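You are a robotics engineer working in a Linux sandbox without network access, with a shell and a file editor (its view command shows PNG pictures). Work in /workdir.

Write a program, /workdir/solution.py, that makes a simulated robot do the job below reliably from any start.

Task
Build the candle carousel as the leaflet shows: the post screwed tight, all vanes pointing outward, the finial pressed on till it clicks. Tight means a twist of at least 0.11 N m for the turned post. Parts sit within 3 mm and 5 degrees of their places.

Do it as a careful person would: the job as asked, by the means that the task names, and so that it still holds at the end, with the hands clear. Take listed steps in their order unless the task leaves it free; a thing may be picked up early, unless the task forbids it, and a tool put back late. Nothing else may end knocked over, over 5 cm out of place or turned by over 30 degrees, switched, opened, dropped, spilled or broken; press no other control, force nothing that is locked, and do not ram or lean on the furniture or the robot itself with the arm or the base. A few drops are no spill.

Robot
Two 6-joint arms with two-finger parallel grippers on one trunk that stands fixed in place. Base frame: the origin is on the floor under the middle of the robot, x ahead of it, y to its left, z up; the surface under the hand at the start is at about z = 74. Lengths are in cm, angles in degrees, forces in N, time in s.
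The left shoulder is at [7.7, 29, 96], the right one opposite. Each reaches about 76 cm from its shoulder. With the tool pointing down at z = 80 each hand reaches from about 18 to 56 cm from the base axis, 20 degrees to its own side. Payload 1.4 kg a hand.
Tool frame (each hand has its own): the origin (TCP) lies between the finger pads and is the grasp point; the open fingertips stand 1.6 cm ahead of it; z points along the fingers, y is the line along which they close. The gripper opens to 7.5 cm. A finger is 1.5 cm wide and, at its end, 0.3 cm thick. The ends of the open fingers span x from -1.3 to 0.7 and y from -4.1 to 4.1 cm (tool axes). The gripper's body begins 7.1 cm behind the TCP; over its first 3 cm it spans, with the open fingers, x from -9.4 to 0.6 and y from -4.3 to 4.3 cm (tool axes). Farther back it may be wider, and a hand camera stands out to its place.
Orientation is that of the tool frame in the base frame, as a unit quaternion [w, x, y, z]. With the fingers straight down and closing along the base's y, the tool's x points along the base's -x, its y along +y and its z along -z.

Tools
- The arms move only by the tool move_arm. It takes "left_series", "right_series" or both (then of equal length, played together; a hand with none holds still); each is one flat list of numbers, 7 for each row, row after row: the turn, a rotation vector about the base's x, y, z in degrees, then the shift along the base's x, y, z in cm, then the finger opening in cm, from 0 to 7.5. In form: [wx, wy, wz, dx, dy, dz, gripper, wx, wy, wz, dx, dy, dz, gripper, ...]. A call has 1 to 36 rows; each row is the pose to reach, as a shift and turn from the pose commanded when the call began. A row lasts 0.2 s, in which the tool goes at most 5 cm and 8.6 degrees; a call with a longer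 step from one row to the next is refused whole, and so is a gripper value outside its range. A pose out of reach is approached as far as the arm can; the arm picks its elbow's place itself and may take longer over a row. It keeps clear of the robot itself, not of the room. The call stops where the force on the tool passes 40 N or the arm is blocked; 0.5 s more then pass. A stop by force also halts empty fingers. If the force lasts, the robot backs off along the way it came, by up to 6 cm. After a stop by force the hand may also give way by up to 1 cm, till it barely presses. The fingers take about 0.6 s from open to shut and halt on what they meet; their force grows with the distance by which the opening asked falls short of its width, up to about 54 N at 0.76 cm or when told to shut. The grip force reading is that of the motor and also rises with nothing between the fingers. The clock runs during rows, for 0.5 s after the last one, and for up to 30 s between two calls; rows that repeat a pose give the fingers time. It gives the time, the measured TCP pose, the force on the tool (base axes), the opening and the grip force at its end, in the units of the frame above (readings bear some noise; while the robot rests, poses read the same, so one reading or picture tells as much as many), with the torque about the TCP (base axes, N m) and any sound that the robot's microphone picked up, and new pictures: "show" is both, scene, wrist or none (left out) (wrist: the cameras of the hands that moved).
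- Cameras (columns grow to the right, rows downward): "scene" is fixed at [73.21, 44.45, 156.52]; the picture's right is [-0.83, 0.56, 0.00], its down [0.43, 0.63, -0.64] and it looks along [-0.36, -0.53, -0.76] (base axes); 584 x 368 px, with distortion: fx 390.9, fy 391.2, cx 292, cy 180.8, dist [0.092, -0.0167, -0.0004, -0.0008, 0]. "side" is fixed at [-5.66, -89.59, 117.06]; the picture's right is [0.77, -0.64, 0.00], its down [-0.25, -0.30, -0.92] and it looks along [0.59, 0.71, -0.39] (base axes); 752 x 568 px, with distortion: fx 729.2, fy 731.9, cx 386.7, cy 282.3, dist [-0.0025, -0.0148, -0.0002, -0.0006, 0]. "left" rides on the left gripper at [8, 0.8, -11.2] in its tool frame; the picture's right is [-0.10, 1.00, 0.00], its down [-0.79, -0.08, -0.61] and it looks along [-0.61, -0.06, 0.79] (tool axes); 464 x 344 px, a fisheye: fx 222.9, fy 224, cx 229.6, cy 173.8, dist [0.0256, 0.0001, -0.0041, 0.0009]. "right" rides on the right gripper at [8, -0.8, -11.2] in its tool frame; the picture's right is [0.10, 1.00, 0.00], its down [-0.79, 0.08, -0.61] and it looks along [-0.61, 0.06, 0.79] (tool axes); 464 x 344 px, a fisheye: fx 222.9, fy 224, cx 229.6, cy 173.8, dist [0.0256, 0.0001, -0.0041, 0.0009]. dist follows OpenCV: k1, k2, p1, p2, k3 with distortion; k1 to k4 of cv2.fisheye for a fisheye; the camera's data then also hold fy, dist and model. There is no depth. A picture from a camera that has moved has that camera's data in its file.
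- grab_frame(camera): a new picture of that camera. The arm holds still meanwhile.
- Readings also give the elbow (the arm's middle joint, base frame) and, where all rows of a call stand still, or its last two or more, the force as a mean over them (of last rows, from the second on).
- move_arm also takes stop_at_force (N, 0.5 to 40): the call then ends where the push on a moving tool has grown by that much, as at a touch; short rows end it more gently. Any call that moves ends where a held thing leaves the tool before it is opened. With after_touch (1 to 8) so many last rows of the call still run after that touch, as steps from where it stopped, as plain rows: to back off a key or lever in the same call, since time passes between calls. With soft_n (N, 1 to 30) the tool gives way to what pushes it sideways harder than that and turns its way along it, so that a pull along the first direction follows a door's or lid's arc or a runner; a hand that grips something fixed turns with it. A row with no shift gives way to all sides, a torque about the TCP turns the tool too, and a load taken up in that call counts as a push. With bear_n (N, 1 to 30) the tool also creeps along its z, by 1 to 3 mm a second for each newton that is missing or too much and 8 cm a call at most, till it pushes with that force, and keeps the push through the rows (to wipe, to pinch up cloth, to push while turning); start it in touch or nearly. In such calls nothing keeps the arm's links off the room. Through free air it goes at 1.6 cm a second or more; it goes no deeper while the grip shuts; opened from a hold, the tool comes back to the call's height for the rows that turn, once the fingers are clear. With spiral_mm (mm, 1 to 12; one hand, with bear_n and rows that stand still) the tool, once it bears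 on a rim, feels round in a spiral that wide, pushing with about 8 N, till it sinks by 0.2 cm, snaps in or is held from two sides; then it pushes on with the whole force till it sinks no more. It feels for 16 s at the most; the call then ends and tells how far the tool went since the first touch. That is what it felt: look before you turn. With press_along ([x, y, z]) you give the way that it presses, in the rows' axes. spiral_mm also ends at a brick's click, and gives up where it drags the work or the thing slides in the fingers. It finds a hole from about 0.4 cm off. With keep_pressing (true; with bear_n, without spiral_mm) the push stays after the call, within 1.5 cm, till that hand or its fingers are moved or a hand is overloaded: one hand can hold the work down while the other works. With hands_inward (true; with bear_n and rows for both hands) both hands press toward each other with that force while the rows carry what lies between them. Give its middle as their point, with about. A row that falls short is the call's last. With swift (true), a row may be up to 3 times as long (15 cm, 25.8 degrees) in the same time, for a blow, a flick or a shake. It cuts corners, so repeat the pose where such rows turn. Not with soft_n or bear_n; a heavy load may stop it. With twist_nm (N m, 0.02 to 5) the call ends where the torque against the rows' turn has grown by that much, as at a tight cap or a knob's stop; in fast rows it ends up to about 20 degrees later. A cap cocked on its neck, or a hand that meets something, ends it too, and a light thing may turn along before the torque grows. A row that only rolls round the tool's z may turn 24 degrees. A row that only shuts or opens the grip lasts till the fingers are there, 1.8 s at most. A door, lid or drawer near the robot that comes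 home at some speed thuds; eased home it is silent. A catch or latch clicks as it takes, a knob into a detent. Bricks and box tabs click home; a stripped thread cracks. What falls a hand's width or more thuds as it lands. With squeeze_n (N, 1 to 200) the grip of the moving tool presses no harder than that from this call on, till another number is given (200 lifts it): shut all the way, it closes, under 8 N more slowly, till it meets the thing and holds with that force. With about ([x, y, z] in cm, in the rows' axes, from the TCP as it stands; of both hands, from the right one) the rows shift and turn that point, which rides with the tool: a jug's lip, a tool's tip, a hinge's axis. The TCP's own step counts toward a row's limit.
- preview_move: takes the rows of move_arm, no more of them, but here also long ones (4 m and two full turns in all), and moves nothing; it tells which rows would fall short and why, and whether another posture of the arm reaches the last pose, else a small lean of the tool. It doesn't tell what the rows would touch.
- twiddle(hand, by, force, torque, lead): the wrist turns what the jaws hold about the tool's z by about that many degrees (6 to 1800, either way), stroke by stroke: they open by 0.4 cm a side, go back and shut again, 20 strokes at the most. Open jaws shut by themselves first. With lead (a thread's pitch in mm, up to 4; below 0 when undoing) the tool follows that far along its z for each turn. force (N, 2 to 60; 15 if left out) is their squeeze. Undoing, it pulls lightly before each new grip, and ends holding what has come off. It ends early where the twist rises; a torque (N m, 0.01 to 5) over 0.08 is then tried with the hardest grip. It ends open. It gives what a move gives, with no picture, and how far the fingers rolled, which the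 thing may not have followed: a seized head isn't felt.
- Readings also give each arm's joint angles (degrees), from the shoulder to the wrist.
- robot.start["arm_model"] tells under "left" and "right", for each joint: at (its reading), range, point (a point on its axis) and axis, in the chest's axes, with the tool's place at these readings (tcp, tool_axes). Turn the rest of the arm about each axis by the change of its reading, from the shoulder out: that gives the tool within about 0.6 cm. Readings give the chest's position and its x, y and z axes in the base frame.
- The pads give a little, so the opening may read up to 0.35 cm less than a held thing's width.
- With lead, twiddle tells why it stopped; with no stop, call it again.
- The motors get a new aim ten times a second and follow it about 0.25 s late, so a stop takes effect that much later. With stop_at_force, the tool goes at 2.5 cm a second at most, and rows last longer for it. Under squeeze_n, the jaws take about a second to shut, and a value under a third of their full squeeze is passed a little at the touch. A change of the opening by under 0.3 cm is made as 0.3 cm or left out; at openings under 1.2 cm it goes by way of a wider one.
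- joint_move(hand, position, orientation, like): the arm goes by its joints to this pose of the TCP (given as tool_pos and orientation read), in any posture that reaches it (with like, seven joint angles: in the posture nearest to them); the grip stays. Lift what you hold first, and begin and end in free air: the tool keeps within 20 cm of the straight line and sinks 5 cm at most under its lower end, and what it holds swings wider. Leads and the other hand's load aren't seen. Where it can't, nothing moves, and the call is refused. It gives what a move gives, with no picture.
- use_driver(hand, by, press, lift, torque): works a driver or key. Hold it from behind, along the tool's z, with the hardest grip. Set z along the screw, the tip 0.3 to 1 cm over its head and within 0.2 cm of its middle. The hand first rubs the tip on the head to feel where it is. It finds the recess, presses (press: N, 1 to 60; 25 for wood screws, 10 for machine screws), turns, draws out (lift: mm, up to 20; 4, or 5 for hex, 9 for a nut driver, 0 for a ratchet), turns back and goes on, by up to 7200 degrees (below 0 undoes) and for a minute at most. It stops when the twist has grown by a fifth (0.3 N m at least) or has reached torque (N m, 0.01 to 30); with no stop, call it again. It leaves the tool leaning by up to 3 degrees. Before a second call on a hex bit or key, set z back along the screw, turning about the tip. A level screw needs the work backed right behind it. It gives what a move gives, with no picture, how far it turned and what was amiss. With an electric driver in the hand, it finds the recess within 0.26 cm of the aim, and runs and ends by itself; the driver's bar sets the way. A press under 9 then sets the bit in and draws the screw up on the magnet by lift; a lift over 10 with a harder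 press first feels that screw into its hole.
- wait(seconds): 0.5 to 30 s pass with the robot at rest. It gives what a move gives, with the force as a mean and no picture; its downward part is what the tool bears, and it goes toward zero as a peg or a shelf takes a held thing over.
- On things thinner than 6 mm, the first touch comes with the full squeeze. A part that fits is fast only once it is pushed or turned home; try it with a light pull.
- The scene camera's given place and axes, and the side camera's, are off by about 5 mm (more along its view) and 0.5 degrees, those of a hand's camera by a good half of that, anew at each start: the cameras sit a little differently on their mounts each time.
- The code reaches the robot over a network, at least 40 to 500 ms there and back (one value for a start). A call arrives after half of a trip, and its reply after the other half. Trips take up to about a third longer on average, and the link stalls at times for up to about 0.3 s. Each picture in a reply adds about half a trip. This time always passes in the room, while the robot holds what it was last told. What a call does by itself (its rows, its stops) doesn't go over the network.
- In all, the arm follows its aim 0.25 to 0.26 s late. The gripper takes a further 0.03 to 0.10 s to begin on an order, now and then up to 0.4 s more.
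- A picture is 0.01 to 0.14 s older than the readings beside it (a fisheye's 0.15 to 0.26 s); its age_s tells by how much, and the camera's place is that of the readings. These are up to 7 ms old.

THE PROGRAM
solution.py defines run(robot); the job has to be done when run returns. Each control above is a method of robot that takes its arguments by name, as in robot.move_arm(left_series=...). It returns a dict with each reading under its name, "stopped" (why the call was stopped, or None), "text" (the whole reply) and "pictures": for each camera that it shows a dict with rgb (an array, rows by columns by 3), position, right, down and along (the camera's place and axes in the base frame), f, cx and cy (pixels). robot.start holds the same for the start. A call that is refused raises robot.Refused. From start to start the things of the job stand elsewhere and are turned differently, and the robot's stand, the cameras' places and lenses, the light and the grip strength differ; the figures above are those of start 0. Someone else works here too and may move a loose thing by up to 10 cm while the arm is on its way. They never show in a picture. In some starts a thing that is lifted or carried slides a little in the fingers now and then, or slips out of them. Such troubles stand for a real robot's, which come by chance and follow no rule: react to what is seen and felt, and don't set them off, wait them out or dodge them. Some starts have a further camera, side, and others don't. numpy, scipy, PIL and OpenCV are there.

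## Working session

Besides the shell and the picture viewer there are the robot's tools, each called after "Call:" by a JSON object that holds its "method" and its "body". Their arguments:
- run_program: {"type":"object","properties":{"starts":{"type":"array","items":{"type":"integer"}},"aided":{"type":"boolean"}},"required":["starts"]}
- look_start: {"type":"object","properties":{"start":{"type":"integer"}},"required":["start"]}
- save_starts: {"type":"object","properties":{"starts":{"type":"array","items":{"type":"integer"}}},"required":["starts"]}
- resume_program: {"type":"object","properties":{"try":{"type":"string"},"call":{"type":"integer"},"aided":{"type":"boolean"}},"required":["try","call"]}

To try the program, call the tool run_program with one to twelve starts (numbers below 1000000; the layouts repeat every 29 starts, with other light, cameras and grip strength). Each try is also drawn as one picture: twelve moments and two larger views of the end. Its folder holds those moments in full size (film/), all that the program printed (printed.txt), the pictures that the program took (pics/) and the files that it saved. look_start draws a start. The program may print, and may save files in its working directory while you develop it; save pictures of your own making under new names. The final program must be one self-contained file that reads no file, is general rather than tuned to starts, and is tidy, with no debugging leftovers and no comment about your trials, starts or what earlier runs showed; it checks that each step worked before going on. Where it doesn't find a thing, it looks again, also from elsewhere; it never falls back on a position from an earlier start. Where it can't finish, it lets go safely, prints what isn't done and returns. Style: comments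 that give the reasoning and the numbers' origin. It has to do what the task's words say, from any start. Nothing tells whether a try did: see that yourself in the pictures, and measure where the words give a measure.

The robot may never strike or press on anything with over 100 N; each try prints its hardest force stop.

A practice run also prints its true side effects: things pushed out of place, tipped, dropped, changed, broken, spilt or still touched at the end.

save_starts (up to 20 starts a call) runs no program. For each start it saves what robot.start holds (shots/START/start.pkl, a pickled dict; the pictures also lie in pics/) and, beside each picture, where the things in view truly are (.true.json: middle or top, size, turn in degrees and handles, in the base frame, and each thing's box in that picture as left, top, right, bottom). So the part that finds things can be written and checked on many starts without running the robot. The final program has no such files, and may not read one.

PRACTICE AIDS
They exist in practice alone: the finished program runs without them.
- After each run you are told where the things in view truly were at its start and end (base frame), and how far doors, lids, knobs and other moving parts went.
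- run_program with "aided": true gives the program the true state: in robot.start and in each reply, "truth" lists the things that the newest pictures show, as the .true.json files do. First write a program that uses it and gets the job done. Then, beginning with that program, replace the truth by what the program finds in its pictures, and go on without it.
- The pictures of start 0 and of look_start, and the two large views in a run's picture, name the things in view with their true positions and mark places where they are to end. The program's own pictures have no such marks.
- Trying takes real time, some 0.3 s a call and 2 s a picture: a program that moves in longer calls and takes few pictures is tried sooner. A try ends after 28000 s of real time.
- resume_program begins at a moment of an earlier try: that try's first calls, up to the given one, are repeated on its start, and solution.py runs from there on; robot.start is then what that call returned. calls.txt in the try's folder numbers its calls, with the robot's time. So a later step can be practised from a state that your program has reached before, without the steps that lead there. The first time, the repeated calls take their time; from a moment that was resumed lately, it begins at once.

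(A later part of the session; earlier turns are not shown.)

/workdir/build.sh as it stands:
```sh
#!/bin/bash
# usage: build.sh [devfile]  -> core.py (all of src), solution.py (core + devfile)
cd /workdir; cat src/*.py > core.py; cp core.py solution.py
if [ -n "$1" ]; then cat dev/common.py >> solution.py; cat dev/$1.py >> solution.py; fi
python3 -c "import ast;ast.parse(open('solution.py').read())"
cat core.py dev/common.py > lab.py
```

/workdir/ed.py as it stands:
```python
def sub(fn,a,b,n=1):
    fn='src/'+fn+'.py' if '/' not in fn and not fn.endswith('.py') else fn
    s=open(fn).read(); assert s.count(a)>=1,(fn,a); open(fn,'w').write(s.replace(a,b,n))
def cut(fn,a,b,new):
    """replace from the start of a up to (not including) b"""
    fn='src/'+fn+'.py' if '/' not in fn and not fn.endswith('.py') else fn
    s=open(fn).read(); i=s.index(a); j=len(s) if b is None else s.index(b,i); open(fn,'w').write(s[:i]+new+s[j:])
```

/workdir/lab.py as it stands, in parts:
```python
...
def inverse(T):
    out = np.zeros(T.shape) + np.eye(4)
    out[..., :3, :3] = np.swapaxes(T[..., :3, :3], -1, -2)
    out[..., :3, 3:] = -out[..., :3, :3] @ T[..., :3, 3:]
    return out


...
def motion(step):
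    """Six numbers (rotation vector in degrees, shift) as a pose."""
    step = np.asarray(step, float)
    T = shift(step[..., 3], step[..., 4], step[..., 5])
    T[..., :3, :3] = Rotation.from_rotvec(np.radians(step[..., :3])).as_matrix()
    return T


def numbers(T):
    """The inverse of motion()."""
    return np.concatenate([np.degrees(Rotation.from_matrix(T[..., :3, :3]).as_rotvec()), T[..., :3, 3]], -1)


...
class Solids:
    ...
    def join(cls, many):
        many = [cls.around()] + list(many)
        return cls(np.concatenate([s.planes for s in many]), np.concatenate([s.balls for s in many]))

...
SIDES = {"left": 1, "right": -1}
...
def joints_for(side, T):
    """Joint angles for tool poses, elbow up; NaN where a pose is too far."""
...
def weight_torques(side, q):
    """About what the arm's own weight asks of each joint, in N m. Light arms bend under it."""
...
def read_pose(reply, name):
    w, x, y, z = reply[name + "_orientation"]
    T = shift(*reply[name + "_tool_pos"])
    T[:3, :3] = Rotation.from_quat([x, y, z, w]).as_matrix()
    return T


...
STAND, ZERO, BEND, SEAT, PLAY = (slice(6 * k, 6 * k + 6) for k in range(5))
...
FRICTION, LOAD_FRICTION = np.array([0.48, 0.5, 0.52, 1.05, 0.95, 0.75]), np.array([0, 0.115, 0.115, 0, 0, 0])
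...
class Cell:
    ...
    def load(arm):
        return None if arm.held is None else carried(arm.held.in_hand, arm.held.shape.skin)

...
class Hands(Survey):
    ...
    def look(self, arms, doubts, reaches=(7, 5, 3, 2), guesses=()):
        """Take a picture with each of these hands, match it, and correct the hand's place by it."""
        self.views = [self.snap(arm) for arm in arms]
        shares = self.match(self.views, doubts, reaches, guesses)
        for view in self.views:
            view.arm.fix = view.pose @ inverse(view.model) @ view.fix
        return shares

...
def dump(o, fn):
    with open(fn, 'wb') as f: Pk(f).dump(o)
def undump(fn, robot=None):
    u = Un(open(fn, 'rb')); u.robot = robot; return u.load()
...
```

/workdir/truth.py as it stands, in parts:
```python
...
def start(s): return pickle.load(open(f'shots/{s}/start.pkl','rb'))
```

```bash
cd /workdir && cat src/85_fit.py; sed -n 228,245p runs/033_start3/trace.txt | cut -c1-210; sed -n 417,430p runs/033_start10/trace.txt | cut -c1-210; dmesg 2>/dev/null | tail -3; cat /sys/fs/cgroup/memory.events 2>/dev/null
```

```text
# ---------------------------------------------------------------------------------------------
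# Fitting: one hand brings a part over its seat while both cameras watch the gap.
# ---------------------------------------------------------------------------------------------

# How far over its seat each part first meets its hole or pin.
ENTRY = {"post": STUD_TOP - BASE_TOP, "socket": DISH, "taper": CUP_TOP - CUP_FLOOR, "hub": POST_TIP - POST_SHOULDER,
         "vane": PEG, "finial": HUB_PIN - HUB_BOSS}
THREAD = 0.38   # how far over the base the post stands when its thread begins
HOVER = 1.3     # cm over that at which it arrives, more than the arm can be off


def tip_of(part):
    """The point of a part that meets its seat first."""
    return -PEG * UP * (part.kind == "vane")


class Fitter(Hands):
    def watch(self, arm, point, tools):
        """Put the other hand's camera where it best sees round a point and the held part, clear of this
        arm at these tool poses. A hand's own camera can't tell how far along its view the part sits."""
        other, part = self.other(arm), arm.held
        points = np.vstack([point + circle(0.9, 0.1, 8), point + circle(0.9, 0.6, 8, 0.5),
                            moved(part.pose, spread(part.shape.halo, 10))])
        swept = [arm.solids(joints, 4.5) for joints in arm.solve(tools) if np.isfinite(joints).all()]
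        scene = Solids.join([t.solids() for t in self.things()] + [arm.solids(margin=0)])
        # The part can slide and swing between the pads, which shows best in a look along their closing line.
        known = 0.2 * tells_of(points - (arm.pose @ arm.camera)[:3, 3]) + 4 * np.outer(arm.pose[:3, 1], arm.pose[:3, 1])
        other.fix = np.eye(4)
        if not self.viewpoint(other, points, known, (12, 30), scene, swept):
            raise Failed(f"the {other.name} camera found no place to watch from")
        trace("watch", (other.pose @ other.camera)[:3, 3] - point)

    def doubts_down(self, thing):
        """The doubts about a thing, all that it is fitted to, and a hub's vanes. The base seldom stirs."""
        return {t: t.doubt / (4 if t.kind == "base" else 1) for t in thing.line() + self.wheel() * (thing.kind == "hub")}

    def measure(self, part, host, seat, doubt=GAUGED):
        """Look with both cameras; returns where the part's tip is from its place in the seat."""
        self.expect(self.arms, {part: doubt, **self.doubts_down(host)}, (6, 4, 3, 2, 2))
        off = moved(inverse(host.pose @ seat) @ part.pose, tip_of(part)[None])[0] - tip_of(part)
        trace("off", off, numbers(inverse(host.pose @ seat) @ part.pose)[:3], "grip", numbers(part.in_hand @ inverse(part.anchor)))
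        shot(self, part, 3 if part.kind != "hub" else 5, moved(part.pose, tip_of(part)[None])[0])
        return off

    def enter(self, arm, host, seat):
        """Start the held part in its seat. The hand lands about as far off as the holes are wider
        than the pegs, so it dips gently, looks whether the part went in, and else tries again."""
        part, entry = arm.held, ENTRY[arm.held.kind]

        def tool(height):
            return host.pose @ seat @ shift(z=height) @ inverse(part.in_hand)

        self.reach(arm, tool(entry + HOVER))
        self.watch(arm, moved(host.pose @ seat, tip_of(part)[None] + entry * UP)[0],
                   np.array([tool(0), tool(0) @ shift(z=-BACK_OFF)]))
        for _ in range(7):
            # Up here the part's outline stands clear of the seat's, so this is where the grip is gauged.
            self.measure(part, host, seat, part.doubt)
            part.anchor = part.in_hand
            self.glide(arm, tool(entry + 0.35), 0.3)
            for attempt in range(4):
                trace("trim", self.trim(arm, tool(entry + 0.35), moved(part.in_hand, tip_of(part)[None])[0],
                                        (1, 1, 1.5, 0.04, 0.04, 0.15), 3))
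                off = self.measure(part, host, seat) - (entry + 0.35) * UP
                if norm(off[:2]) < 0.06 + 0.025 * attempt and abs(off[2]) < 0.25:
                    break
            self.glide(arm, tool(entry - 0.5), 0.15, learn=False)
            off = self.measure(part, host, seat)
            if off[2] < entry - 0.2 and norm(off[:2]) < 0.3:
                return
            self.glide(arm, tool(entry + HOVER), 0.3)
        raise Failed(f"the {part.kind} did not find its hole")

    def sink(self, arm, host, seat, push):
        """Lower the entered part into its seat and push on it."""
        part = arm.held
        if not arm.strain.any():
            self.glide(arm, host.pose @ seat @ inverse(part.in_hand), 0.15, learn=False)
        deepest = min((inverse(host.pose @ seat) @ part.pose)[2, 3], 0)
        with suppress(Stopped):     # the aim for a hard push may be out of reach; the look afterwards tells
            reply = self.glide(arm, host.pose @ seat @ shift(z=deepest) @ inverse(part.in_hand), 0.05, learn=False, push=push)
            trace("sink", push, numbers(inverse(host.pose @ seat) @ part.pose), reply[arm.name + "_ft_force"], said(reply))

    def leave(self, arm, host, seat):
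        """Let go of the part in its seat, and see that it stays there."""
        part = arm.held
        self.glide(arm, arm.pose, learn=False)      # or the hand would plunge as it opens
        self.let_go(arm, GRASPS[part.kind].opening[arm.grasp])
        if part.kind == "hub":
            seat = frame((inverse(host.pose) @ part.pose)[:3, 0], UP, seat[:3, 3])
        part.host = host
        part.seat = part.anchor = seat = seat @ DROOP if part.kind == "vane" else seat
        carry_along(self.parts)
        self.expect(self.arms, {**self.doubts_down(host), part: part.doubt * (1, 1, 1, 1, 1, 4)}, (14, 9, 6, 4, 2))
        off = inverse(seat) @ part.seat
        trace("left", numbers(off)); shot(self, part, 3 if part.kind not in ("hub", "vane") else 5)
        if part.kind == "hub":
            part.anchor = None
        if norm(off[:3, 3]) > 0.3:
            part.host = part.seat = part.anchor = None
            raise Failed(f"the {part.kind} doesn't sit in its place")
[458 753s] off [ 0.11 -0.17  2.66] [0.08 0.15 0.03] grip [-0.37  0.47 -0.04 -0.02 -0.    0.01]
[462 758s] trim 3.73840119582578
[464 759s] look socket 0.67 [0.22 0.08 0.27] base 0.83 [ 0.   -0.01  0.  ]
[464 759s] off [ 0.34 -0.16  1.59] [-0.53 -0.94  0.05] grip [-0.01  0.03 -0.    0.   -0.    0.  ]
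[467 763s] trim 1.7084112482766756
[469 768s] guessed socket 0.52 80 84
[469 768s] look socket 0.52 [ 0.16  0.09 -0.22] base 0.82 [0.01 0.01 0.  ]
[469 768s] off [ 0.11 -0.02  1.27] [-0.23 -0.36  0.68] grip [ 0.01 -0.06 -0.   -0.   -0.   -0.  ]
[471 772s] trim 0.926642094038499
[473 778s] guessed socket 0.48 79 80
[473 778s] look socket 0.48 [-0.01 -0.07 -0.1 ] base 0.84 [ 0.03 -0.01  0.  ]
[473 778s] off [-0.08 -0.09  1.36] [-0.62 -0.12 -0.42] grip [-0.01 -0.01 -0.   -0.   -0.   -0.  ]
[476 784s] trim 1.0395130151156688
[478 791s] guessed socket 0.39 64 70
[478 791s] look socket 0.46 [ 0.2   0.02 -0.3 ] base 0.71 [ 0.06 -0.01  0.  ]
[478 791s] off [ 0.13 -0.04  1.33] [ 0.13 -1.81  0.2 ] grip [-0.43 -0.44  0.35 -0.07  0.05  0.04]
[479 795s] STOP [36.28 73.11 78.36 27.47 85.02 59.06] [33.03 55.34 68.8  45.9  87.85 55.68] stopped in row 8 (left hand): the force on the tool passed its limit at 48 N (the readings are from after the stop); t
[479 795s] FAILURE Stopped('the left arm was stopped: stopped in row 8 (left hand): the force on the tool passed its limit at 48 N (the readings are from after the stop); the commanded pose is now the measured 
[786 1472s] look socket 0.66 [-0.   -0.   -0.03] base 0.88 [0.01 0.02 0.  ]
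[786 1472s] off [ 0.09 -0.01  1.58] [-0.01  0.18 -0.14] grip [ 0.   -0.04  0.    0.    0.   -0.  ]
[789 1475s] trim 5.412425480421312
[791 1476s] look socket 0.63 [-0.09 -0.04  0.  ] base 0.82 [-0.02 -0.    0.  ]
[791 1476s] off [ 0.16 -0.24  1.39] [-0.87 -0.12 -0.47] grip [ 0.04 -0.07  0.02  0.   -0.   -0.  ]
[793 1478s] trim 0.9881853982979472
[795 1481s] guessed socket 0.55 79 79
[795 1481s] look socket 0.55 [ 0.03 -0.   -0.07] base 0.77 [-0.01 -0.08  0.  ]
[795 1481s] off [-0.13 -0.01  1.35] [-0.62  0.34 -1.1 ] grip [ 0.06  0.04  0.04 -0.   -0.    0.  ]
[798 1491s] guessed base 0.12 32 47
[798 1491s] look socket 0.35 [ 0.12 -0.25 -0.14] base 0.44 [-0.39  0.51  0.  ]
[798 1491s] off [-0.89 -0.49 -0.08] [-3.17  6.47  3.31] grip [-0.02 -0.12 -0.01 -0.   -0.    0.  ]
[799 1497s] STOP [ 11.1   65.59 138.98 -27.08  61.52  94.29] [ -0.65  44.65 122.2   23.84  42.43  72.61] stopped in row 3 (right hand): the force on the tool passed its limit at 80 N (the readings are from afte
[799 1497s] FAILURE Stopped('the right arm was stopped: stopped in row 3 (right hand): the force on the tool passed its limit at 80 N (the readings are from after the stop); the commanded pose is now the measur
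```

```bash
cd /workdir && cat tlog.py; export OMP_NUM_THREADS=1; python tlog.py 033_start3/f479 455 480 | cut -c1-230; ls runs/033_start3/shots | sort -n | awk '$1>440 && $1<480' | tr '\n' ' '; sed -n 215,227p runs/033_start3/trace.txt | cut -c1-170
```

```text
from lab import *
c=undump(f'runs/{sys.argv[1]}.pkl'); a,b=int(sys.argv[2]),int(sys.argv[3])
for n,k,kw,r in c.log:
    for h in ('left','right'):
        if a<=n<=b and k=='move_arm' and h+'_series' in kw: print(n,h[0],len(kw[h+'_series'])//7,np.array(kw[h+'_series'][-7:]),r[h+'_tool_pos'],r[h+'_ft_force'],r[h+'_finger_gap'],r[h+'_grasp_force'],r['stopped'] or '',said(r)[:100] if len(sys.argv)>4 else '')
456 l 6 [ 0.25  0.3  -2.91 -0.91 -0.38  2.75  0.  ] [46.15, -0.33, 81.23] [3.6, -2.3, -3.6] 1.83 32.4  
459 l 6 [ 1.13 -1.87  2.01  0.44  0.19 -2.26  0.  ] [45.99, -0.3, 79.61] [15.0, -8.8, -2.3] 1.83 32.7  
460 l 4 [ 0.05 -0.66 -3.45  0.01  0.21  0.28  0.  ] [45.92, -0.04, 79.74] [5.1, -3.2, -2.6] 1.83 32.4  
461 l 4 [-0.54 -0.03  3.56  0.17 -0.33  0.45  0.  ] [46.16, -0.34, 80.23] [14.1, -7.0, -1.8] 1.83 32.8  
462 l 4 [ 2.6   4.09  0.   -1.13  0.72 -4.09  0.  ] [46.05, -0.31, 79.77] [-3.1, 2.5, 1.8] 1.83 33.0  
465 l 4 [-1.23  2.14 -0.07 -0.81 -0.22 -0.29  0.  ] [45.75, -0.43, 79.46] [-2.4, 1.6, 2.7] 1.83 32.8  
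466 l 4 [-0.07 -0.23 -2.7  -0.06  0.2  -0.02  0.  ] [45.57, -0.25, 79.27] [-10.0, 6.1, 2.1] 1.83 32.8  
467 l 4 [-0.86 -4.76  3.18  1.51 -0.46  3.76  0.  ] [45.82, -0.32, 79.7] [14.9, -8.8, -2.0] 1.83 32.5  
470 l 4 [-1.87  0.99 -2.59 -0.43 -0.39  0.16  0.  ] [45.56, -0.39, 79.76] [9.5, -5.0, -2.4] 1.83 32.9  
471 l 4 [-0.63 -0.99  0.    0.41 -0.26 -0.    0.  ] [45.74, -0.48, 79.78] [9.5, -5.5, -2.0] 1.83 33.0  
474 l 4 [ 2.04 -1.06  3.37  0.5   0.41 -0.18  0.  ] [45.9, -0.39, 79.78] [6.1, -3.5, -1.5] 1.83 32.8  
475 l 4 [ 0.41 -0.36 -2.01  0.    0.22 -0.04  0.  ] [46.07, -0.36, 79.67] [7.7, -4.6, -2.8] 1.83 32.9  
476 l 4 [ 1.15  2.24  2.28 -0.8   0.38  0.03  0.  ] [45.85, -0.28, 79.72] [11.9, -6.4, -3.0] 1.83 32.7  
479 l 16 [ -0.21   5.22   3.94  -8.84   1.01 -20.25   0.  ] [44.8, -0.3, 78.28] [-10.1, 7.8, 2.2] 1.83 32.6 stopped in row 8 (left hand): the force on the tool passed its limit at 48 N (the readings are from after the stop); the c
442.jpg 447.jpg 452.jpg 455.jpg 458.jpg 464.jpg 469.jpg 473.jpg 478.jpg [437 732s] off [ 0.25 -0.18  1.45] [-0.17 -0.64 -0.88] grip [-0.01 -0.01 -0.   -0.   -0.   -0.  ]
[440 735s] trim 3.0997473349597016
[442 736s] look socket 0.58 [ 0.02 -0.    0.14] base 0.81 [ 0.   -0.03  0.  ]
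[442 736s] off [ 0.07 -0.16  1.23] [-0.25 -0.18 -1.57] grip [ 0.02 -0.06  0.   -0.   -0.   -0.  ]
[445 740s] trim 3.220911971853546
[447 742s] look socket 0.65 [ 0.03  0.03 -0.15] base 0.83 [-0.    0.01  0.  ]
[447 742s] off [0.   0.18 1.42] [ 0.82 -0.18 -0.51] grip [ 0.03 -0.05  0.   -0.   -0.   -0.  ]
[450 745s] trim 3.9695818880831624
[452 746s] look socket 0.65 [-0.06 -0.01  0.03] base 0.83 [-0. -0.  0.]
[452 746s] off [ 0.   -0.17  1.72] [-0.13 -0.1  -1.11] grip [ 0.    0.03 -0.   -0.   -0.   -0.  ]
[455 750s] look socket 0.59 [ 0.08 -0.06  0.04] base 0.83 [ 0.   -0.01  0.  ]
[455 750s] off [ 0.15 -0.11  1.04] [-0.23 -0.27  0.14] grip [ 0.03 -0.08  0.   -0.   -0.   -0.  ]
[458 753s] look socket 0.65 [-0.04 -0.   -0.08] base 0.83 [0. 0. 0.]
```

```bash
cd /workdir && cat src/30_arm.py; cat > tt.py <<'E'
from lab import *
import glob
for s in sys.argv[1:]:
    fs=sorted(glob.glob(f'runs/033_start{s}/[sf][0-9]*.pkl'),key=lambda f:int(f.split('/')[-1][1:-4]))
    for f in fs[::max(1,len(fs)//7)]:
        c=undump(f); print(s,f.split('/')[-1],' | '.join(str(a.lead.ravel()) for a in c.arms))
E
export OMP_NUM_THREADS=1; python tt.py 3 14 17
```

```text
# ---------------------------------------------------------------------------------------------
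# One arm: where it truly is, and how to bring it somewhere in spite of its soft, sticky joints.
# ---------------------------------------------------------------------------------------------

# What lies between the motors' readings and the camera, fitted anew at each start: the stand's
# tilt and place, the joints' zeros, their bend per N m, the camera's seat, and the gears' play.
STAND, ZERO, BEND, SEAT, PLAY = (slice(6 * k, 6 * k + 6) for k in range(5))
USUAL_ERRORS = np.r_[np.zeros(12), 0, 0.02, 0.05, 0.6, 0.5, 0, np.zeros(6), -0.15, -0.06, -0.04, -0.12, -0.15, -0.11]
ERROR_SPREAD = np.r_[1.0, 1.2, 0.4, 0.4, 0.4, 0.5, 0.8, 1.2, 1.2, 2, 2, 3, 1e-3, 0.05, 0.08, 0.3, 0.3, 1e-3,
                     0.3, 0.3, 0.3, 0.25, 0.25, 0.4, np.full(6, 0.05)]
# A moving joint trails its aim by about so many degrees, and by more for each N m that it bears.
FRICTION, LOAD_FRICTION = np.array([0.48, 0.5, 0.52, 1.05, 0.95, 0.75]), np.array([0, 0.115, 0.115, 0, 0, 0])
STIFFNESS = np.radians([80, 80, 80, 10, 10, 10])    # N m per degree
SHYNESS = 2.2                                       # cm that the robot itself keeps between its links
ROW_CM, ROW_DEGREES, ROWS = 4.8, 8.2, 36            # just inside move_arm's limits


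class Arm:
    def __init__(self, name, start):
        self.name, self.side = name, SIDES[name]
        self.errors = USUAL_ERRORS.copy()
        self.mount = inverse(read_pose(start, name)) @ picture_pose(start["pictures"][name])
        self.play = np.zeros(6)
        self.take(start)
        self.aim = self.read.copy()                     # the commanded pose, as joint angles
        self.lead = np.array([-FRICTION, FRICTION])     # aim less reading while moving down, up
        self.adrift = False                             # whether that is known only roughly
        self.strain = np.zeros(6)                       # the part of the aim that is there to push
        self.grip = min(self.gap, 7.5)                  # the commanded opening
        self.fix = np.eye(4)                            # what the last look nearby adds to the model
        self.trail = np.zeros((0, 6))                   # the way by which it came, to leave a tight place
        self.held, self.grasp = None, None              # the part in the hand, and in which grasp
        self.grasp_spoilt = False                       # whether that part has to be taken anew

    def take(self, reply):
        """The pose is read more finely than the joints are, but near full stretch it tells them badly."""
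        fine, coarse = joints_for(self.side, read_pose(reply, self.name)), np.delete(reply[self.name + "_joint angles"], 2)
        self.read = fine if np.abs(fine - coarse).max() < 0.4 else coarse
        self.gap = reply[self.name + "_finger_gap"]

    def bent(self, q, play, errors):
        return errors[..., ZERO] + errors[..., BEND] * weight_torques(self.side, q) + errors[..., PLAY] * play

    def stand(self, errors):
        return shift(6, 30 * self.side, 96) @ motion(errors[..., STAND]) @ shift(-6, -30 * self.side, -96)

    def camera_for(self, read, play, errors):
        tool = self.stand(errors) @ links(self.side, read + self.bent(read, play, errors))[-1]
        return tool @ self.mount @ motion(errors[..., SEAT])

    @property
    def camera(self):
        """The camera's pose in the tool frame."""
        return self.mount @ motion(self.errors[SEAT])

    @property
    def joints(self):
        """The true joint angles. All planning is done in these."""
        return self.read + self.bent(self.read, self.play, self.errors)

    @property
    def pose(self):
        return self.frames(self.joints)[-1]

    def frames(self, joints):
        stand = self.fix @ self.stand(self.errors)
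        return [stand @ F for F in links(self.side, joints)]

    def solve(self, T):
        return joints_for(self.side, inverse(self.fix @ self.stand(self.errors)) @ T)

    def spheres(self, joints, gap=None, load=None):
        """The arm at these joint angles, with a load (spheres in the tool frame), as spheres."""
        F = self.frames(joints)
        hand = [hand_spheres(self.gap if gap is None else gap)] + ([] if load is None else [load])
        return np.concatenate([carried(F[-1], balls) for balls in hand]
                              + [carried(F[k], LINK_SPHERES[k]) for k in LINK_SPHERES], -2)

    def solids(self, joints=None, gap=None, camera=True, margin=SHYNESS):
        F = self.frames(self.joints if joints is None else joints)
        return Solids.join([hand_solids(self.gap if gap is None else gap, camera).at(F[-1])]
                           + [solids.grown(margin).at(F[k]) for k, solids in LINK_SOLIDS.items()])

    def rows(self, aims):
        """Tool poses for these aims, with as many more between them as the row limits ask."""
        aims = np.vstack([self.aim, aims])
        while True:
            T = links(self.side, aims)[-1]
            step = numbers(inverse(T[:-1]) @ T[1:])
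            long = np.flatnonzero((norm(step[:, :3]) > ROW_DEGREES) | (norm(step[:, 3:]) > ROW_CM))
            if not len(long):
                return aims[1:]
            aims = np.insert(aims, long + 1, (aims[long] + aims[long + 1]) / 2, axis=0)

    def series(self, aims):
        T, now = links(self.side, aims)[-1], links(self.side, self.aim)[-1]
        rows = np.c_[numbers(T @ inverse(now))[:, :3], T[:, :3, 3] - now[:3, 3], np.full(len(T), self.grip)]
        return {self.name + "_series": rows.ravel().tolist()}

    def strain_for(self, joints, force):
        """How far the aim must lie beyond these joint angles for the tool to push with a force. It
        isn't along the push: the soft wrist would turn aside."""
        points, axes = joint_axes(self.side, joints)
        lever = links(self.side, joints)[-1][..., None, :3, 3] - points
        return np.cross(axes, lever / 100) @ force * (1 / STIFFNESS + self.errors[BEND])

    def aims_for(self, path):
        """Aims that lead each joint by its friction, in whichever way it has to move.

        Also returns the way (-1, 0, 1) in which each joint moves last, and how far it runs so."""
        aims, way, run = [], np.zeros(6), np.zeros(6)
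        at, idle = self.joints, self.aim - self.strain - self.read
        for joints, torques in zip(path, np.abs(weight_torques(self.side, path))):
            step = np.where(np.abs(joints - at) > 0.02, joints - at, 0)
            run = np.where(step * way < 0, 0, run) + np.abs(step)
            way, at = np.where(step != 0, np.sign(step), way), at + step
            lead = np.where(way > 0, self.lead[1], self.lead[0]) + way * LOAD_FRICTION * torques
            # A joint that stuck at its last try needs that lead and more to break away.
            lead = np.where((way * (idle - lead) > 0) & (way * (idle - lead) < 1) & (run < 1), idle, lead)
            bent = self.bent(at - self.errors[ZERO], np.where(way == 0, self.play, way), self.errors)
            aims.append(np.where(way == 0, self.aim - self.strain, at - bent + lead))
        return np.array(aims), way, run


def picture_pose(picture):
    return frame(np.array(picture["right"], float), picture["along"], np.array(picture["position"], float))
3 s46.pkl [-0.33 -0.85 -0.55 -1.37 -0.9  -0.86  0.42  0.52  0.39  0.97  1.04  0.73] | [-0.46 -0.77 -0.74 -1.34 -1.16 -0.89  0.33  0.26  0.28  1.31  1.04  1.01]
3 s271.pkl [-0.34 -1.14 -0.77 -1.1  -0.67 -0.53  0.23  0.4   0.37  1.29  0.81  1.15] | [-0.36 -0.83 -0.95 -1.5  -1.2  -0.96  0.29  0.22  0.25  1.21  1.13  0.99]
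3 s484.pkl [-0.58 -1.15 -0.56 -1.19 -0.86 -0.92  0.22  0.46  0.37  1.41  0.53  0.69] | [-0.27 -0.66 -0.64 -1.52 -1.16 -0.79  0.4   0.31  0.5   1.07  1.16  1.07]
3 s607.pkl [-0.68 -0.96 -0.77 -1.1  -0.9  -1.08  0.14  0.38 -0.2   1.43  0.49  0.8 ] | [-0.13 -0.27 -0.58 -2.53 -1.88 -1.54  0.55  1.04  0.68  0.69  0.69  0.27]
3 s760.pkl [-0.39 -0.96 -0.81 -0.95 -0.82 -0.91  0.16  0.62 -0.07  1.32  0.71  0.74] | [ 0.18 -0.65 -0.12 -3.23 -2.14 -1.48  0.75  1.13  1.2  -0.19  0.27  0.32]
3 s977.pkl [-0.34 -0.89 -0.73 -1.23 -0.9  -0.93  0.35  0.47  0.23  1.24  0.71  0.67] | [-0.2  -1.11  0.56 -4.12 -2.58 -2.34  0.36  0.49  1.96 -0.77 -0.38 -0.38]
3 s1060.pkl [-0.37 -0.92 -0.59 -0.92 -0.75 -0.82  0.3   0.43  0.24  1.19  0.98  0.86] | [ 0.01 -0.09  0.24 -3.78 -2.09 -2.46  0.98  1.12  1.34 -0.34  0.64 -0.23]
3 f1392.pkl [-0.37 -0.79 -0.53 -1.08 -1.   -0.79  0.31  0.53  0.19  0.91  0.84  0.7 ] | [ 0.1   0.26  0.25 -5.52 -2.27 -2.59  0.86  1.74  1.47 -1.82  1.34  0.1 ]
14 s47.pkl [-0.36 -0.82 -0.72 -1.2  -0.96 -0.72  0.36  0.3   0.27  1.24  1.03  0.66] | [-0.52 -0.7  -0.88 -0.71 -1.34 -0.99  0.52  0.42  0.27  1.36  1.09  0.66]
14 s120.pkl [-0.34 -0.93 -0.68 -1.13 -1.23 -0.7   0.33  0.12  0.38  1.27  0.86  0.75] | [-0.51 -1.01 -1.08 -1.53 -1.16 -0.86  0.47 -0.12  0.28  0.8   1.28  0.92]
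14 s293.pkl [-0.26 -0.67 -1.13 -1.06 -1.18 -0.85  0.39  0.49  0.08  1.72  0.94  0.8 ] | [-0.62 -0.58 -0.79 -1.3  -1.25 -0.96  0.49  0.2   0.51  1.13  1.19  0.84]
14 f325.pkl [-0.35 -0.81 -0.76 -1.27 -1.08 -0.92  0.28  0.34  0.23  1.35  0.99  0.8 ] | [-0.72 -0.74 -0.43 -1.55 -1.81 -1.33  0.33 -0.27  0.44  1.02  0.98  0.67]
14 s366.pkl [-0.36 -0.88 -0.67 -1.58 -1.16 -0.84  0.37  0.44  0.35  1.23  0.97  0.76] | [-0.42 -1.91  1.04 -2.46 -2.14 -1.75  0.69 -1.74  1.61 -0.15  0.6   0.64]
14 s428.pkl [-0.4  -0.77 -0.71 -1.41 -1.1  -0.84  0.26  0.32  0.35  1.31  0.94  0.73] | [-0.64 -2.12  0.94 -2.26 -2.51 -1.6   0.38 -1.41  1.36  0.13  0.26  0.9 ]
14 s594.pkl [-0.26 -0.91 -0.99 -1.28 -0.94 -0.61  0.37  0.18  0.14  1.42  1.08  0.7 ] | [-0.54 -2.95  1.23 -1.95 -1.31 -1.49  1.08 -2.5   1.77  0.46  1.89  0.98]
14 f713.pkl [-0.23 -0.67 -0.91 -1.8  -1.09 -1.17  0.39  0.63  0.36  1.14  0.87  0.31] | [-0.55 -2.5  -0.06 -1.16 -1.3  -1.12  0.9  -1.3   1.08  1.03  1.89  1.16]
14 f721.pkl [-0.23 -0.67 -0.91 -1.8  -1.09 -1.17  0.39  0.63  0.36  1.14  0.87  0.31] | [-0.55 -2.5  -0.06 -1.16 -1.3  -1.12  0.9  -1.3   1.08  1.03  1.89  1.16]
17 s49.pkl [-0.45 -1.01 -0.34 -1.38 -0.97 -0.78  0.38  0.15  0.67  0.91  0.82  0.75] | [-0.44 -0.83 -0.53 -1.54 -0.92 -0.76  0.3   0.31  0.42  1.22  0.86  0.81]
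17 s101.pkl [-0.45 -1.2  -0.8  -1.19 -0.99 -0.74  0.39  0.31  0.5   0.97  0.77  0.84] | [-0.42 -0.81 -0.56 -1.28 -0.93 -0.82  0.33  0.31  0.15  1.36  0.9   0.74]
17 s262.pkl [-0.24 -0.77 -0.75 -1.11 -1.09 -0.81  0.38  0.38  0.3   1.05  0.91  0.63] | [-0.56 -0.75 -0.48 -1.19 -1.07 -1.2   0.38  0.49  0.14  1.31  0.95  0.55]
17 f391.pkl [-0.33 -1.14 -0.34 -1.3  -0.83 -0.69  0.19  0.12  0.38  1.05  0.77  0.68] | [-0.54 -0.77 -0.51 -1.05 -1.03 -1.15  0.35  0.47  0.01  1.31  0.85  0.67]
17 s541.pkl [-0.41 -0.96 -0.67 -1.23 -1.02 -0.83  0.13 -0.    0.4   1.13  0.8   0.71] | [-0.48 -0.89 -0.71 -1.08 -1.08 -1.1   0.43  0.36  0.23  1.27  0.84  0.73]
17 s726.pkl [-0.53 -0.71 -0.97 -1.12 -1.02 -0.95  0.19  0.24  0.16  1.35  0.92  0.53] | [-0.36 -0.75 -0.82 -1.5  -1.07 -0.71  0.34  0.38  0.28  1.43  0.87  0.77]
17 s975.pkl [-0.48 -0.78 -0.66 -1.38 -1.02 -0.89  0.24  0.16  0.19  1.12  0.76  0.65] | [-0.29 -0.81 -0.88 -1.04 -1.   -0.76  0.35  0.52 -0.1   1.75  0.98  0.52]
```

```bash
cd /workdir && cat > tt.py <<'E'
from lab import *
for f,n,h in (('033_start3/f479',479,'left'),('033_start10/f799',799,'right')):
    c=undump(f'runs/{f}.pkl')
    for m,k,kw,r in c.log:
        if m==n: print(np.reshape(kw[h+'_series'],(-1,7))[:,:6])
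        if m in(n-3,n): print(m,k,r.get(h+'_joint angles'))
    for a in c.arms: print(a.name,numbers(a.fix),a.errors[BEND],a.strain)
E
export OMP_NUM_THREADS=1; python tt.py; python tlog.py 033_start10/f799 780 800 | cut -c1-150
```

```text
476 move_arm [32.3, 65.8, 0.0, 45.2, 65.3, 86.8, 50.2]
[[  0.15   0.31   0.62  -0.54  -0.4   -2.81]
 [  0.31   0.61   1.24  -1.29  -0.66  -5.58]
 [  0.47   0.9    1.86  -2.22  -0.77  -8.29]
 [  0.64   1.19   2.48  -3.34  -0.73 -10.91]
 [  0.83   1.47   3.1   -4.63  -0.54 -13.42]
 [  1.01   1.74   3.72  -6.07  -0.2  -15.81]
 [  1.21   2.     4.34  -7.65   0.29 -18.05]
 [  1.41   2.26   4.96  -9.36   0.92 -20.12]
 [  0.26   4.22   4.12  -8.98   0.93 -19.51]
 [  0.18   4.39   4.09  -8.96   0.94 -19.63]
 [  0.11   4.55   4.06  -8.93   0.96 -19.76]
 [  0.03   4.72   4.03  -8.91   0.97 -19.88]
 [ -0.05   4.89   4.    -8.89   0.98 -20.  ]
 [ -0.13   5.06   3.97  -8.86   1.   -20.12]
 [ -0.21   5.22   3.94  -8.84   1.01 -20.25]
 [ -0.21   5.22   3.94  -8.84   1.01 -20.25]]
479 move_arm [33.0, 55.4, 0.0, 68.8, 46.0, 87.8, 55.8]
left [ 0.44  0.04 -0.73  3.1   0.21  7.39] [0.   0.03 0.09 0.49 0.83 0.  ] [0. 0. 0. 0. 0. 0.]
right [-0.23  0.09  0.54  8.52 -1.35  8.11] [-0.    0.06  0.04  0.67  0.66 -0.  ] [0. 0. 0. 0. 0. 0.]
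796 move_arm [-0.7, 43.1, 0.0, 121.0, 27.0, 48.1, 71.1]
[[ -0.09   0.32  -2.31  -1.37   1.06  -3.48]
 [ -0.04   0.71  -4.59  -3.18   1.96  -6.5 ]
 [  0.15   1.17  -6.84  -5.32   2.68  -9.  ]
 [  0.48   1.72  -9.04  -7.72   3.21 -10.97]
 [  0.45  -1.37  -9.66  -5.76   3.47  -9.64]
 [ -0.35  -1.45 -10.29  -5.7    3.39  -9.35]
 [ -1.15  -1.52 -10.92  -5.65   3.32  -9.06]
 [ -1.96  -1.59 -11.54  -5.6    3.25  -8.77]
 [ -2.78  -1.65 -12.15  -5.56   3.18  -8.48]
 [ -2.78  -1.65 -12.15  -5.56   3.18  -8.48]]
799 move_arm [-0.6, 44.7, 0.0, 122.1, 24.0, 42.5, 72.6]
left [-0.49 -0.24 -0.53  4.   -1.29  6.73] [-0.    0.06  0.1   0.41  0.62 -0.  ] [0. 0. 0. 0. 0. 0.]
right [-1.24 -0.5  -0.72  6.09 -2.21  7.83] [-0.    0.08  0.01  0.57  0.45 -0.  ] [0. 0. 0. 0. 0. 0.]
782 r 4 [-2.09 -1.43  2.89 -0.36 -0.61 -0.56  0.  ] [35.32, -18.43, 78.9] [-5.1, 3.0, 2.7] 1.85 29.3  
783 r 4 [ 2.19  1.6  -3.19  0.39  0.66  0.6   0.  ] [35.48, -18.15, 79.11] [-3.6, 1.9, 2.6] 1.85 29.2  
784 r 4 [-1.78 -3.72  2.97  0.33 -0.56 -0.72  0.  ] [35.47, -18.27, 78.96] [-3.9, 1.2, 3.0] 1.85 29.0  
787 r 4 [ 1.88  1.49 -2.8   0.33  0.55  0.51  0.  ] [35.71, -18.15, 79.02] [-4.9, 0.5, 3.2] 1.85 29.9  
788 r 4 [ 0.5  -1.19  2.4  -0.38 -0.06 -0.25  0.  ] [35.74, -18.14, 78.97] [-3.8, 1.8, 3.7] 1.85 29.5  
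789 r 4 [-2.66  3.67 -1.39 -0.68 -0.4  -0.25  0.  ] [35.3, -18.24, 78.73] [-5.6, 1.6, 2.7] 1.85 29.4  
792 r 4 [-0.07 -2.92  0.    0.94 -0.02 -0.31  0.  ] [35.56, -18.28, 78.64] [-4.9, 1.5, 3.1] 1.85 29.9  
793 r 4 [ 2.38  0.19 -0.89  0.16  0.52  0.54  0.  ] [35.67, -18.14, 78.68] [-4.4, 0.1, 1.9] 1.85 29.3  
796 r 9 [-4.75 -0.64  3.55 -4.73  0.63 -7.35  0.  ] [33.98, -16.15, 76.95] [2.2, -10.8, 26.9] 1.85 29.5  
799 r 10 [ -2.78  -1.65 -12.15  -5.56   3.18  -8.48   0.  ] [33.97, -15.21, 77.28] [0.1, -0.2, 4.1] 1.85 29.3 stopped in row 3 (right hand): the force
```

```bash
cd /workdir && cat > /tmp/e.py <<'E'
from ed import *
sub('80_hands','''            view.arm.fix = view.pose @ inverse(view.model) @ view.fix
''','''            view.arm.fix = motion(numbers(view.pose @ inverse(view.model) @ view.fix))     # kept a true rotation
''')
E
python /tmp/e.py; ./build.sh full; cat > t69.py <<'E'
from lab import *
def recon(run):
    c=undump(f'runs/{run}/end.pkl'); out={}
    for h,side in SIDES.items():
        T=None; rows=[]; prev=None
        for n,k,kw,r in c.log:
            if h+'_tool_pos' not in r: continue
            read=joints_for(side,read_pose(r,h))
            if T is None and not(k=='move_arm' and h+'_series' in kw): T=read_pose(r,h)
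            if T is not None and k=='move_arm' and h+'_series' in kw:
                s=np.array(kw[h+'_series'][-7:]); R=motion(np.r_[s[:3],0,0,0]); p=T[:3,3]+s[3:6]; T=R@T; T[:3,3]=p; T=motion(numbers(T))
                if r['stopped'] or 'out of reach' in r['text']: break
                aim=joints_for(side,T)
                if prev is not None: rows.append((n,len(kw[h+'_series'])//7,prev[0],prev[1],aim,read,np.abs(weight_torques(side,read))))
                prev=aim,read
        out[h]=rows
    return out
if __name__=='__main__':
  for run in sys.argv[1:]:
    for h,rows in recon(run).items():
        if len(rows)<30: continue
        n,k=np.array([r[:2] for r in rows]).T; a0,r0,a1,r1,tq=(np.array([r[i] for r in rows]) for i in range(2,7))
        d=r1-r0; e=a1-r1; e0=a0-r0; txt=[]
        for j in range(6):
            w=np.sign(d[:,j]); eff=e[:,j]*w-LOAD_FRICTION[j]*tq[:,j]; rev=e0[:,j]*w<0
            L=(np.abs(d[:,j])>3)&(k>8); S=(k==4)&(np.abs(d[:,j])>0.03)&(np.abs(a1-a0)[:,j]>.03)
            f=lambda m: f'{np.mean([np.median(eff[m&(w==x)]) for x in (1,-1)]):.2f}±{1.48*np.nanmedian([np.median(np.abs(eff[m&(w==x)]-np.median(eff[m&(w==x)]))) for x in (1,-1)]):.2f}'
            txt.append(f'{f(L)} {f(S&rev)} {f(S&~rev)}')
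        print(run[4:],h[0],len(rows),' | '.join(txt))
E
export OMP_NUM_THREADS=1; python t69.py 033_start{2,8,15,17,20,10,12,14,5,4} 2>/dev/null
```

```text
start2 l 281 0.18±0.45 0.01±0.57 0.50±0.30 | 0.36±0.95 0.42±1.21 0.90±0.64 | 0.33±1.06 -1.54±1.28 0.93±0.93 | 0.57±1.40 -0.04±0.76 1.54±0.79 | 0.82±1.44 -0.52±0.66 1.90±0.66 | 0.47±0.73 0.79±0.50 0.99±0.64
start2 r 438 0.35±0.12 nan±0.08 0.39±0.00 | 0.59±0.43 0.72±0.24 0.59±0.17 | 0.02±0.83 -1.01±0.53 nan±0.33 | 0.89±0.83 1.28±0.40 1.49±0.37 | 0.90±0.22 0.96±0.15 1.06±0.24 | 0.86±0.37 0.88±0.18 0.89±0.18
start8 l 459 0.46±0.61 -0.34±0.10 0.78±0.27 | 0.42±1.62 -0.72±1.88 0.97±0.75 | 0.29±1.07 -1.87±1.44 1.39±1.75 | 0.87±1.21 -0.41±1.40 2.07±0.98 | 0.81±1.43 -0.12±0.79 2.61±1.62 | 0.69±0.84 0.58±0.37 0.93±0.51
start8 r 161 0.43±0.09 nan±0.00 nan±nan | 0.45±0.21 0.80±0.47 0.69±0.20 | 0.46±0.31 -0.14±0.31 0.40±0.09 | 1.40±0.20 1.53±0.47 1.79±0.03 | 0.93±0.20 0.87±0.08 0.83±0.04 | 0.88±0.17 0.86±0.04 0.88±0.05
start15 l 253 0.34±0.39 -0.13±0.05 0.53±0.03 | nan±1.29 0.16±1.53 0.76±0.76 | nan±0.82 -1.18±0.89 -0.19±0.76 | nan±1.54 0.24±1.24 0.76±1.16 | 0.96±1.07 -0.72±0.19 2.90±0.10 | 0.54±0.61 0.03±0.26 1.66±0.25
start15 r 574 0.40±0.13 0.37±0.12 0.42±0.20 | 0.62±0.36 0.73±0.28 0.78±0.28 | 0.34±0.56 0.20±0.56 0.40±0.23 | 0.93±0.49 1.03±0.44 1.03±0.65 | 1.04±0.21 1.09±0.17 1.19±0.21 | 0.91±0.31 0.86±0.20 0.89±0.23
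start17 l 190 0.32±0.66 -0.61±0.33 1.36±0.16 | -0.10±1.18 -0.73±0.20 0.50±1.70 | 0.48±0.86 -1.17±1.60 2.01±1.12 | 1.43±1.49 nan±3.77 nan±1.61 | 0.34±1.94 -1.43±0.11 3.20±0.14 | 0.49±0.74 -0.17±0.29 1.79±0.22
start17 r 526 0.40±0.18 0.50±0.06 0.46±0.16 | 0.54±0.43 0.53±0.24 0.76±0.20 | 0.04±0.78 0.25±0.57 0.38±0.32 | 1.28±0.46 1.44±0.35 1.26±0.26 | 0.95±0.14 1.02±0.14 0.98±0.15 | 0.88±0.42 0.74±0.19 0.81±0.27
start20 l 230 0.27±0.35 nan±0.06 nan±0.24 | 0.34±1.10 -0.07±2.01 0.86±0.21 | 0.25±1.33 -1.16±1.29 0.58±0.85 | 0.96±1.76 -0.24±0.70 1.88±0.96 | 0.54±0.70 nan±0.23 nan±0.30 | 0.63±0.56 0.64±0.38 0.83±0.37
start20 r 546 0.38±0.14 0.42±0.07 0.30±0.11 | 0.66±0.40 0.67±0.30 0.75±0.36 | 0.35±0.64 0.27±0.26 0.06±0.45 | 1.21±0.60 1.35±0.29 1.34±0.43 | 1.08±0.20 1.17±0.18 1.20±0.19 | 0.84±0.27 0.84±0.14 0.77±0.16
start10 l 196 0.47±0.55 0.08±0.20 0.44±0.03 | -0.10±1.30 0.73±0.42 0.66±0.14 | 0.30±1.28 -1.42±0.42 -0.07±0.28 | 1.68±2.26 0.31±1.03 1.29±0.58 | 0.45±1.22 nan±0.21 1.48±0.15 | 0.53±0.65 0.80±0.21 0.73±0.29
start10 r 267 0.46±0.17 nan±0.08 nan±0.07 | 0.59±1.52 0.64±0.15 0.73±0.33 | -0.28±0.53 nan±0.00 0.10±0.55 | 0.52±1.08 nan±0.42 nan±0.35 | 0.90±0.36 0.97±0.20 1.04±0.26 | 1.15±0.56 0.92±0.17 0.89±0.20
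start12 l 168 0.57±0.48 nan±0.04 nan±0.08 | 0.21±1.33 -0.95±0.64 0.55±0.22 | 0.88±1.99 -2.80±0.27 2.12±0.76 | 0.56±2.78 -1.80±0.37 3.66±0.65 | 0.64±2.23 nan±0.29 3.08±0.09 | 0.52±0.86 0.29±0.25 nan±0.16
start12 r 179 0.47±0.32 nan±0.05 nan±0.00 | 0.72±1.97 nan±0.00 0.66±0.16 | -0.13±1.01 nan±0.00 nan±0.06 | 0.26±1.48 0.94±0.00 nan±0.15 | 1.72±1.17 1.36±0.13 nan±0.00 | 1.04±0.69 0.85±0.19 0.88±0.00
start14 l 172 0.80±0.36 nan±0.02 nan±nan | nan±1.95 0.71±0.11 0.74±0.14 | nan±1.57 -1.30±0.76 0.37±0.41 | nan±0.69 -0.67±1.33 0.82±0.73 | -0.36±0.88 -0.88±0.12 2.69±0.21 | 0.80±0.69 0.09±0.12 0.83±0.21
start14 r 133 0.58±0.17 nan±0.00 nan±nan | 0.04±1.76 nan±0.21 nan±0.10 | -0.19±1.69 nan±1.17 nan±nan | 1.21±1.36 1.17±0.19 nan±nan | 1.23±0.70 1.27±0.11 nan±0.20 | 1.01±0.47 0.96±0.15 0.98±0.06
start5 l 177 0.42±0.76 0.46±0.15 nan±0.00 | 0.14±1.42 -0.31±1.61 0.74±0.36 | -0.07±2.24 -3.01±1.12 nan±0.47 | 0.09±3.77 -3.52±0.34 nan±0.66 | 0.03±1.88 nan±0.28 nan±0.25 | 0.77±1.45 0.85±0.18 0.95±0.19
start5 r 34 0.51±0.06 nan±0.00 nan±nan | 0.65±0.13 nan±0.00 nan±0.00 | 0.35±0.19 nan±0.00 nan±nan | 1.37±0.24 nan±0.00 nan±0.00 | 1.29±0.11 nan±nan nan±0.07 | 0.89±0.12 0.88±0.00 nan±nan
start4 l 32 0.01±0.44 nan±nan nan±nan | 1.02±1.11 nan±nan nan±nan | 0.90±1.12 nan±0.00 nan±0.00 | 1.07±1.03 nan±0.00 nan±nan | 0.04±0.47 nan±0.00 nan±nan | 0.75±0.22 nan±0.00 nan±nan
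start4 r 49 0.40±0.17 nan±nan nan±nan | 0.47±0.54 nan±nan nan±0.00 | 0.12±0.92 nan±0.00 nan±0.00 | 1.16±0.69 nan±0.84 1.44±0.58 | 1.02±0.25 0.84±0.08 nan±0.00 | 0.96±0.30 1.00±0.00 nan±nan
```

```bash
cd /workdir && cat > t69.py <<'E'
from lab import *
def recon(run):
    c=undump(f'runs/{run}/end.pkl'); out={}; st=pickle.load(open(f'shots/{run.split("start")[1]}/start.pkl','rb'))
    for h,side in SIDES.items():
        T=read_pose(st,h); rows=[]; prev=None
        for n,k,kw,r in c.log:
            if k=='move_arm' and h+'_series' in kw:
                read=joints_for(side,read_pose(r,h))
                s=np.array(kw[h+'_series'][-7:]); R=motion(np.r_[s[:3],0,0,0]); p=T[:3,3]+s[3:6]; T=R@T; T[:3,3]=p; T=motion(numbers(T))
                if r['stopped'] or 'out of reach' in r['text']: break
                aim=joints_for(side,T)
                if prev is not None: rows.append((n,len(kw[h+'_series'])//7,prev[0],prev[1],aim,read,weight_torques(side,read)))
                prev=aim,read
        out[h]=rows
    return out
if __name__=='__main__':
  D=[]
  for run in sys.argv[1:]:
    for h,rows in recon(run).items():
        if len(rows)<100: continue
        n,k=np.array([r[:2] for r in rows]).T; a0,r0,a1,r1,tq=(np.array([r[i] for r in rows]) for i in range(2,7))
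        D.append((run,h,n,k,a0,r0,a1,r1,tq))
        d=r1-r0; e=a1-r1; e0=a0-r0; txt=[]
        for j in range(6):
            w=np.sign(d[:,j]); eff=e[:,j]*w-LOAD_FRICTION[j]*np.abs(tq[:,j]); rev=e0[:,j]*w<0
            L=(np.abs(d[:,j])>3)&(k>8)&(e[:,j]*w>0); S=(k==4)&(np.abs(d[:,j])>0.03)&(np.abs(a1-a0)[:,j]>.03)&(e[:,j]*w>0)
            f=lambda m: f'{np.mean([np.median(eff[m&(w==x)]) for x in (1,-1)]):.2f}±{1.48*np.nanmedian([np.median(np.abs(eff[m&(w==x)]-np.median(eff[m&(w==x)]))) for x in (1,-1)]):.2f}'
            txt.append(f'{f(L)} {f(S&rev)}')
        print(run[9:],h[0],len(rows),' | '.join(txt))
  pickle.dump(D,open('v/servo.pkl','wb'))
E
export OMP_NUM_THREADS=1; python t69.py 033_start{2,8,15,17,20,10,12,3} 2>/dev/null
```

```text
2 l 282 0.44±0.12 0.44±0.02 | 0.61±0.13 0.76±0.20 | 0.56±0.29 0.53±0.15 | 1.01±0.29 1.11±0.45 | 1.08±0.14 1.11±0.19 | 0.91±0.24 1.01±0.19
2 r 438 0.36±0.11 nan±0.08 | 0.65±0.35 0.75±0.20 | 0.45±0.35 nan±0.30 | 1.22±0.32 1.33±0.34 | 0.91±0.20 0.99±0.14 | 0.89±0.32 0.88±0.18
8 l 460 0.33±0.18 0.40±0.15 | 0.57±0.31 0.59±0.27 | 0.32±0.35 0.38±0.32 | 1.30±0.40 1.29±0.24 | 1.26±0.22 1.24±0.18 | 0.80±0.33 0.71±0.16
8 r 161 0.44±0.10 nan±0.00 | 0.53±0.20 0.80±0.47 | 0.48±0.29 -0.02±0.45 | 1.41±0.23 1.54±0.46 | 0.93±0.19 0.88±0.08 | 0.88±0.15 0.86±0.04
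15 l 254 0.38±0.09 0.41±0.04 | 0.59±0.23 0.63±0.16 | 0.37±0.37 0.26±0.32 | 1.30±0.34 1.21±0.28 | 1.09±0.15 1.15±0.14 | 0.81±0.19 0.86±0.10
15 r 574 0.41±0.13 0.37±0.12 | 0.71±0.27 0.74±0.28 | 0.48±0.28 0.23±0.55 | 1.05±0.31 1.03±0.40 | 1.05±0.21 1.09±0.17 | 0.93±0.31 0.86±0.21
17 l 191 0.34±0.19 0.36±0.05 | 0.46±0.29 0.54±0.06 | 0.49±0.32 0.23±0.30 | 1.26±0.38 1.32±0.12 | 0.90±0.18 0.93±0.15 | 0.82±0.28 0.81±0.10
17 r 526 0.43±0.14 0.51±0.05 | 0.65±0.26 0.54±0.22 | 0.35±0.35 0.25±0.47 | 1.34±0.32 1.56±0.38 | 0.96±0.12 1.02±0.13 | 0.93±0.38 0.73±0.19
20 l 231 0.35±0.13 0.47±0.01 | 0.69±0.26 0.71±0.15 | 0.46±0.31 0.33±0.28 | 1.12±0.27 1.17±0.41 | 0.96±0.23 0.90±0.17 | 0.76±0.16 0.79±0.14
20 r 546 0.39±0.13 0.42±0.05 | 0.73±0.23 0.70±0.21 | 0.49±0.34 0.36±0.30 | 1.34±0.34 1.38±0.38 | 1.11±0.18 1.16±0.17 | 0.83±0.26 0.83±0.15
10 l 198 0.45±0.15 0.39±0.06 | 0.55±0.21 0.71±0.19 | 0.57±0.33 nan±0.00 | 1.49±0.24 1.51±0.42 | 0.82±0.20 1.00±0.17 | 0.77±0.13 0.82±0.16
10 r 267 0.47±0.16 nan±0.05 | 0.95±0.91 0.65±0.16 | 0.42±0.45 nan±nan | 1.23±0.71 nan±0.00 | 0.94±0.31 0.97±0.20 | 1.25±0.56 0.92±0.18
12 l 170 0.46±0.13 0.51±0.10 | 0.59±0.19 0.70±0.11 | 0.60±0.14 0.54±0.24 | 1.41±0.21 1.45±0.37 | 0.85±0.10 0.94±0.19 | 0.62±0.20 0.72±0.14
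12 r 179 0.52±0.22 nan±0.07 | 1.15±1.01 nan±0.00 | 0.57±0.48 nan±0.00 | 1.34±0.65 0.96±0.00 | 1.80±0.83 1.30±0.05 | 1.06±0.63 0.83±0.19
3 l 272 0.32±0.13 0.34±0.05 | 1.51±0.33 0.74±0.14 | 0.45±0.22 0.38±0.14 | 1.25±0.25 1.23±0.26 | 0.86±0.20 0.84±0.22 | 1.10±0.32 0.81±0.17
3 r 359 0.46±0.25 nan±0.11 | 0.59±0.56 0.59±0.63 | 0.85±0.69 nan±0.22 | 2.12±1.35 nan±0.60 | 1.46±0.84 1.21±0.21 | 1.27±0.65 nan±0.22
```

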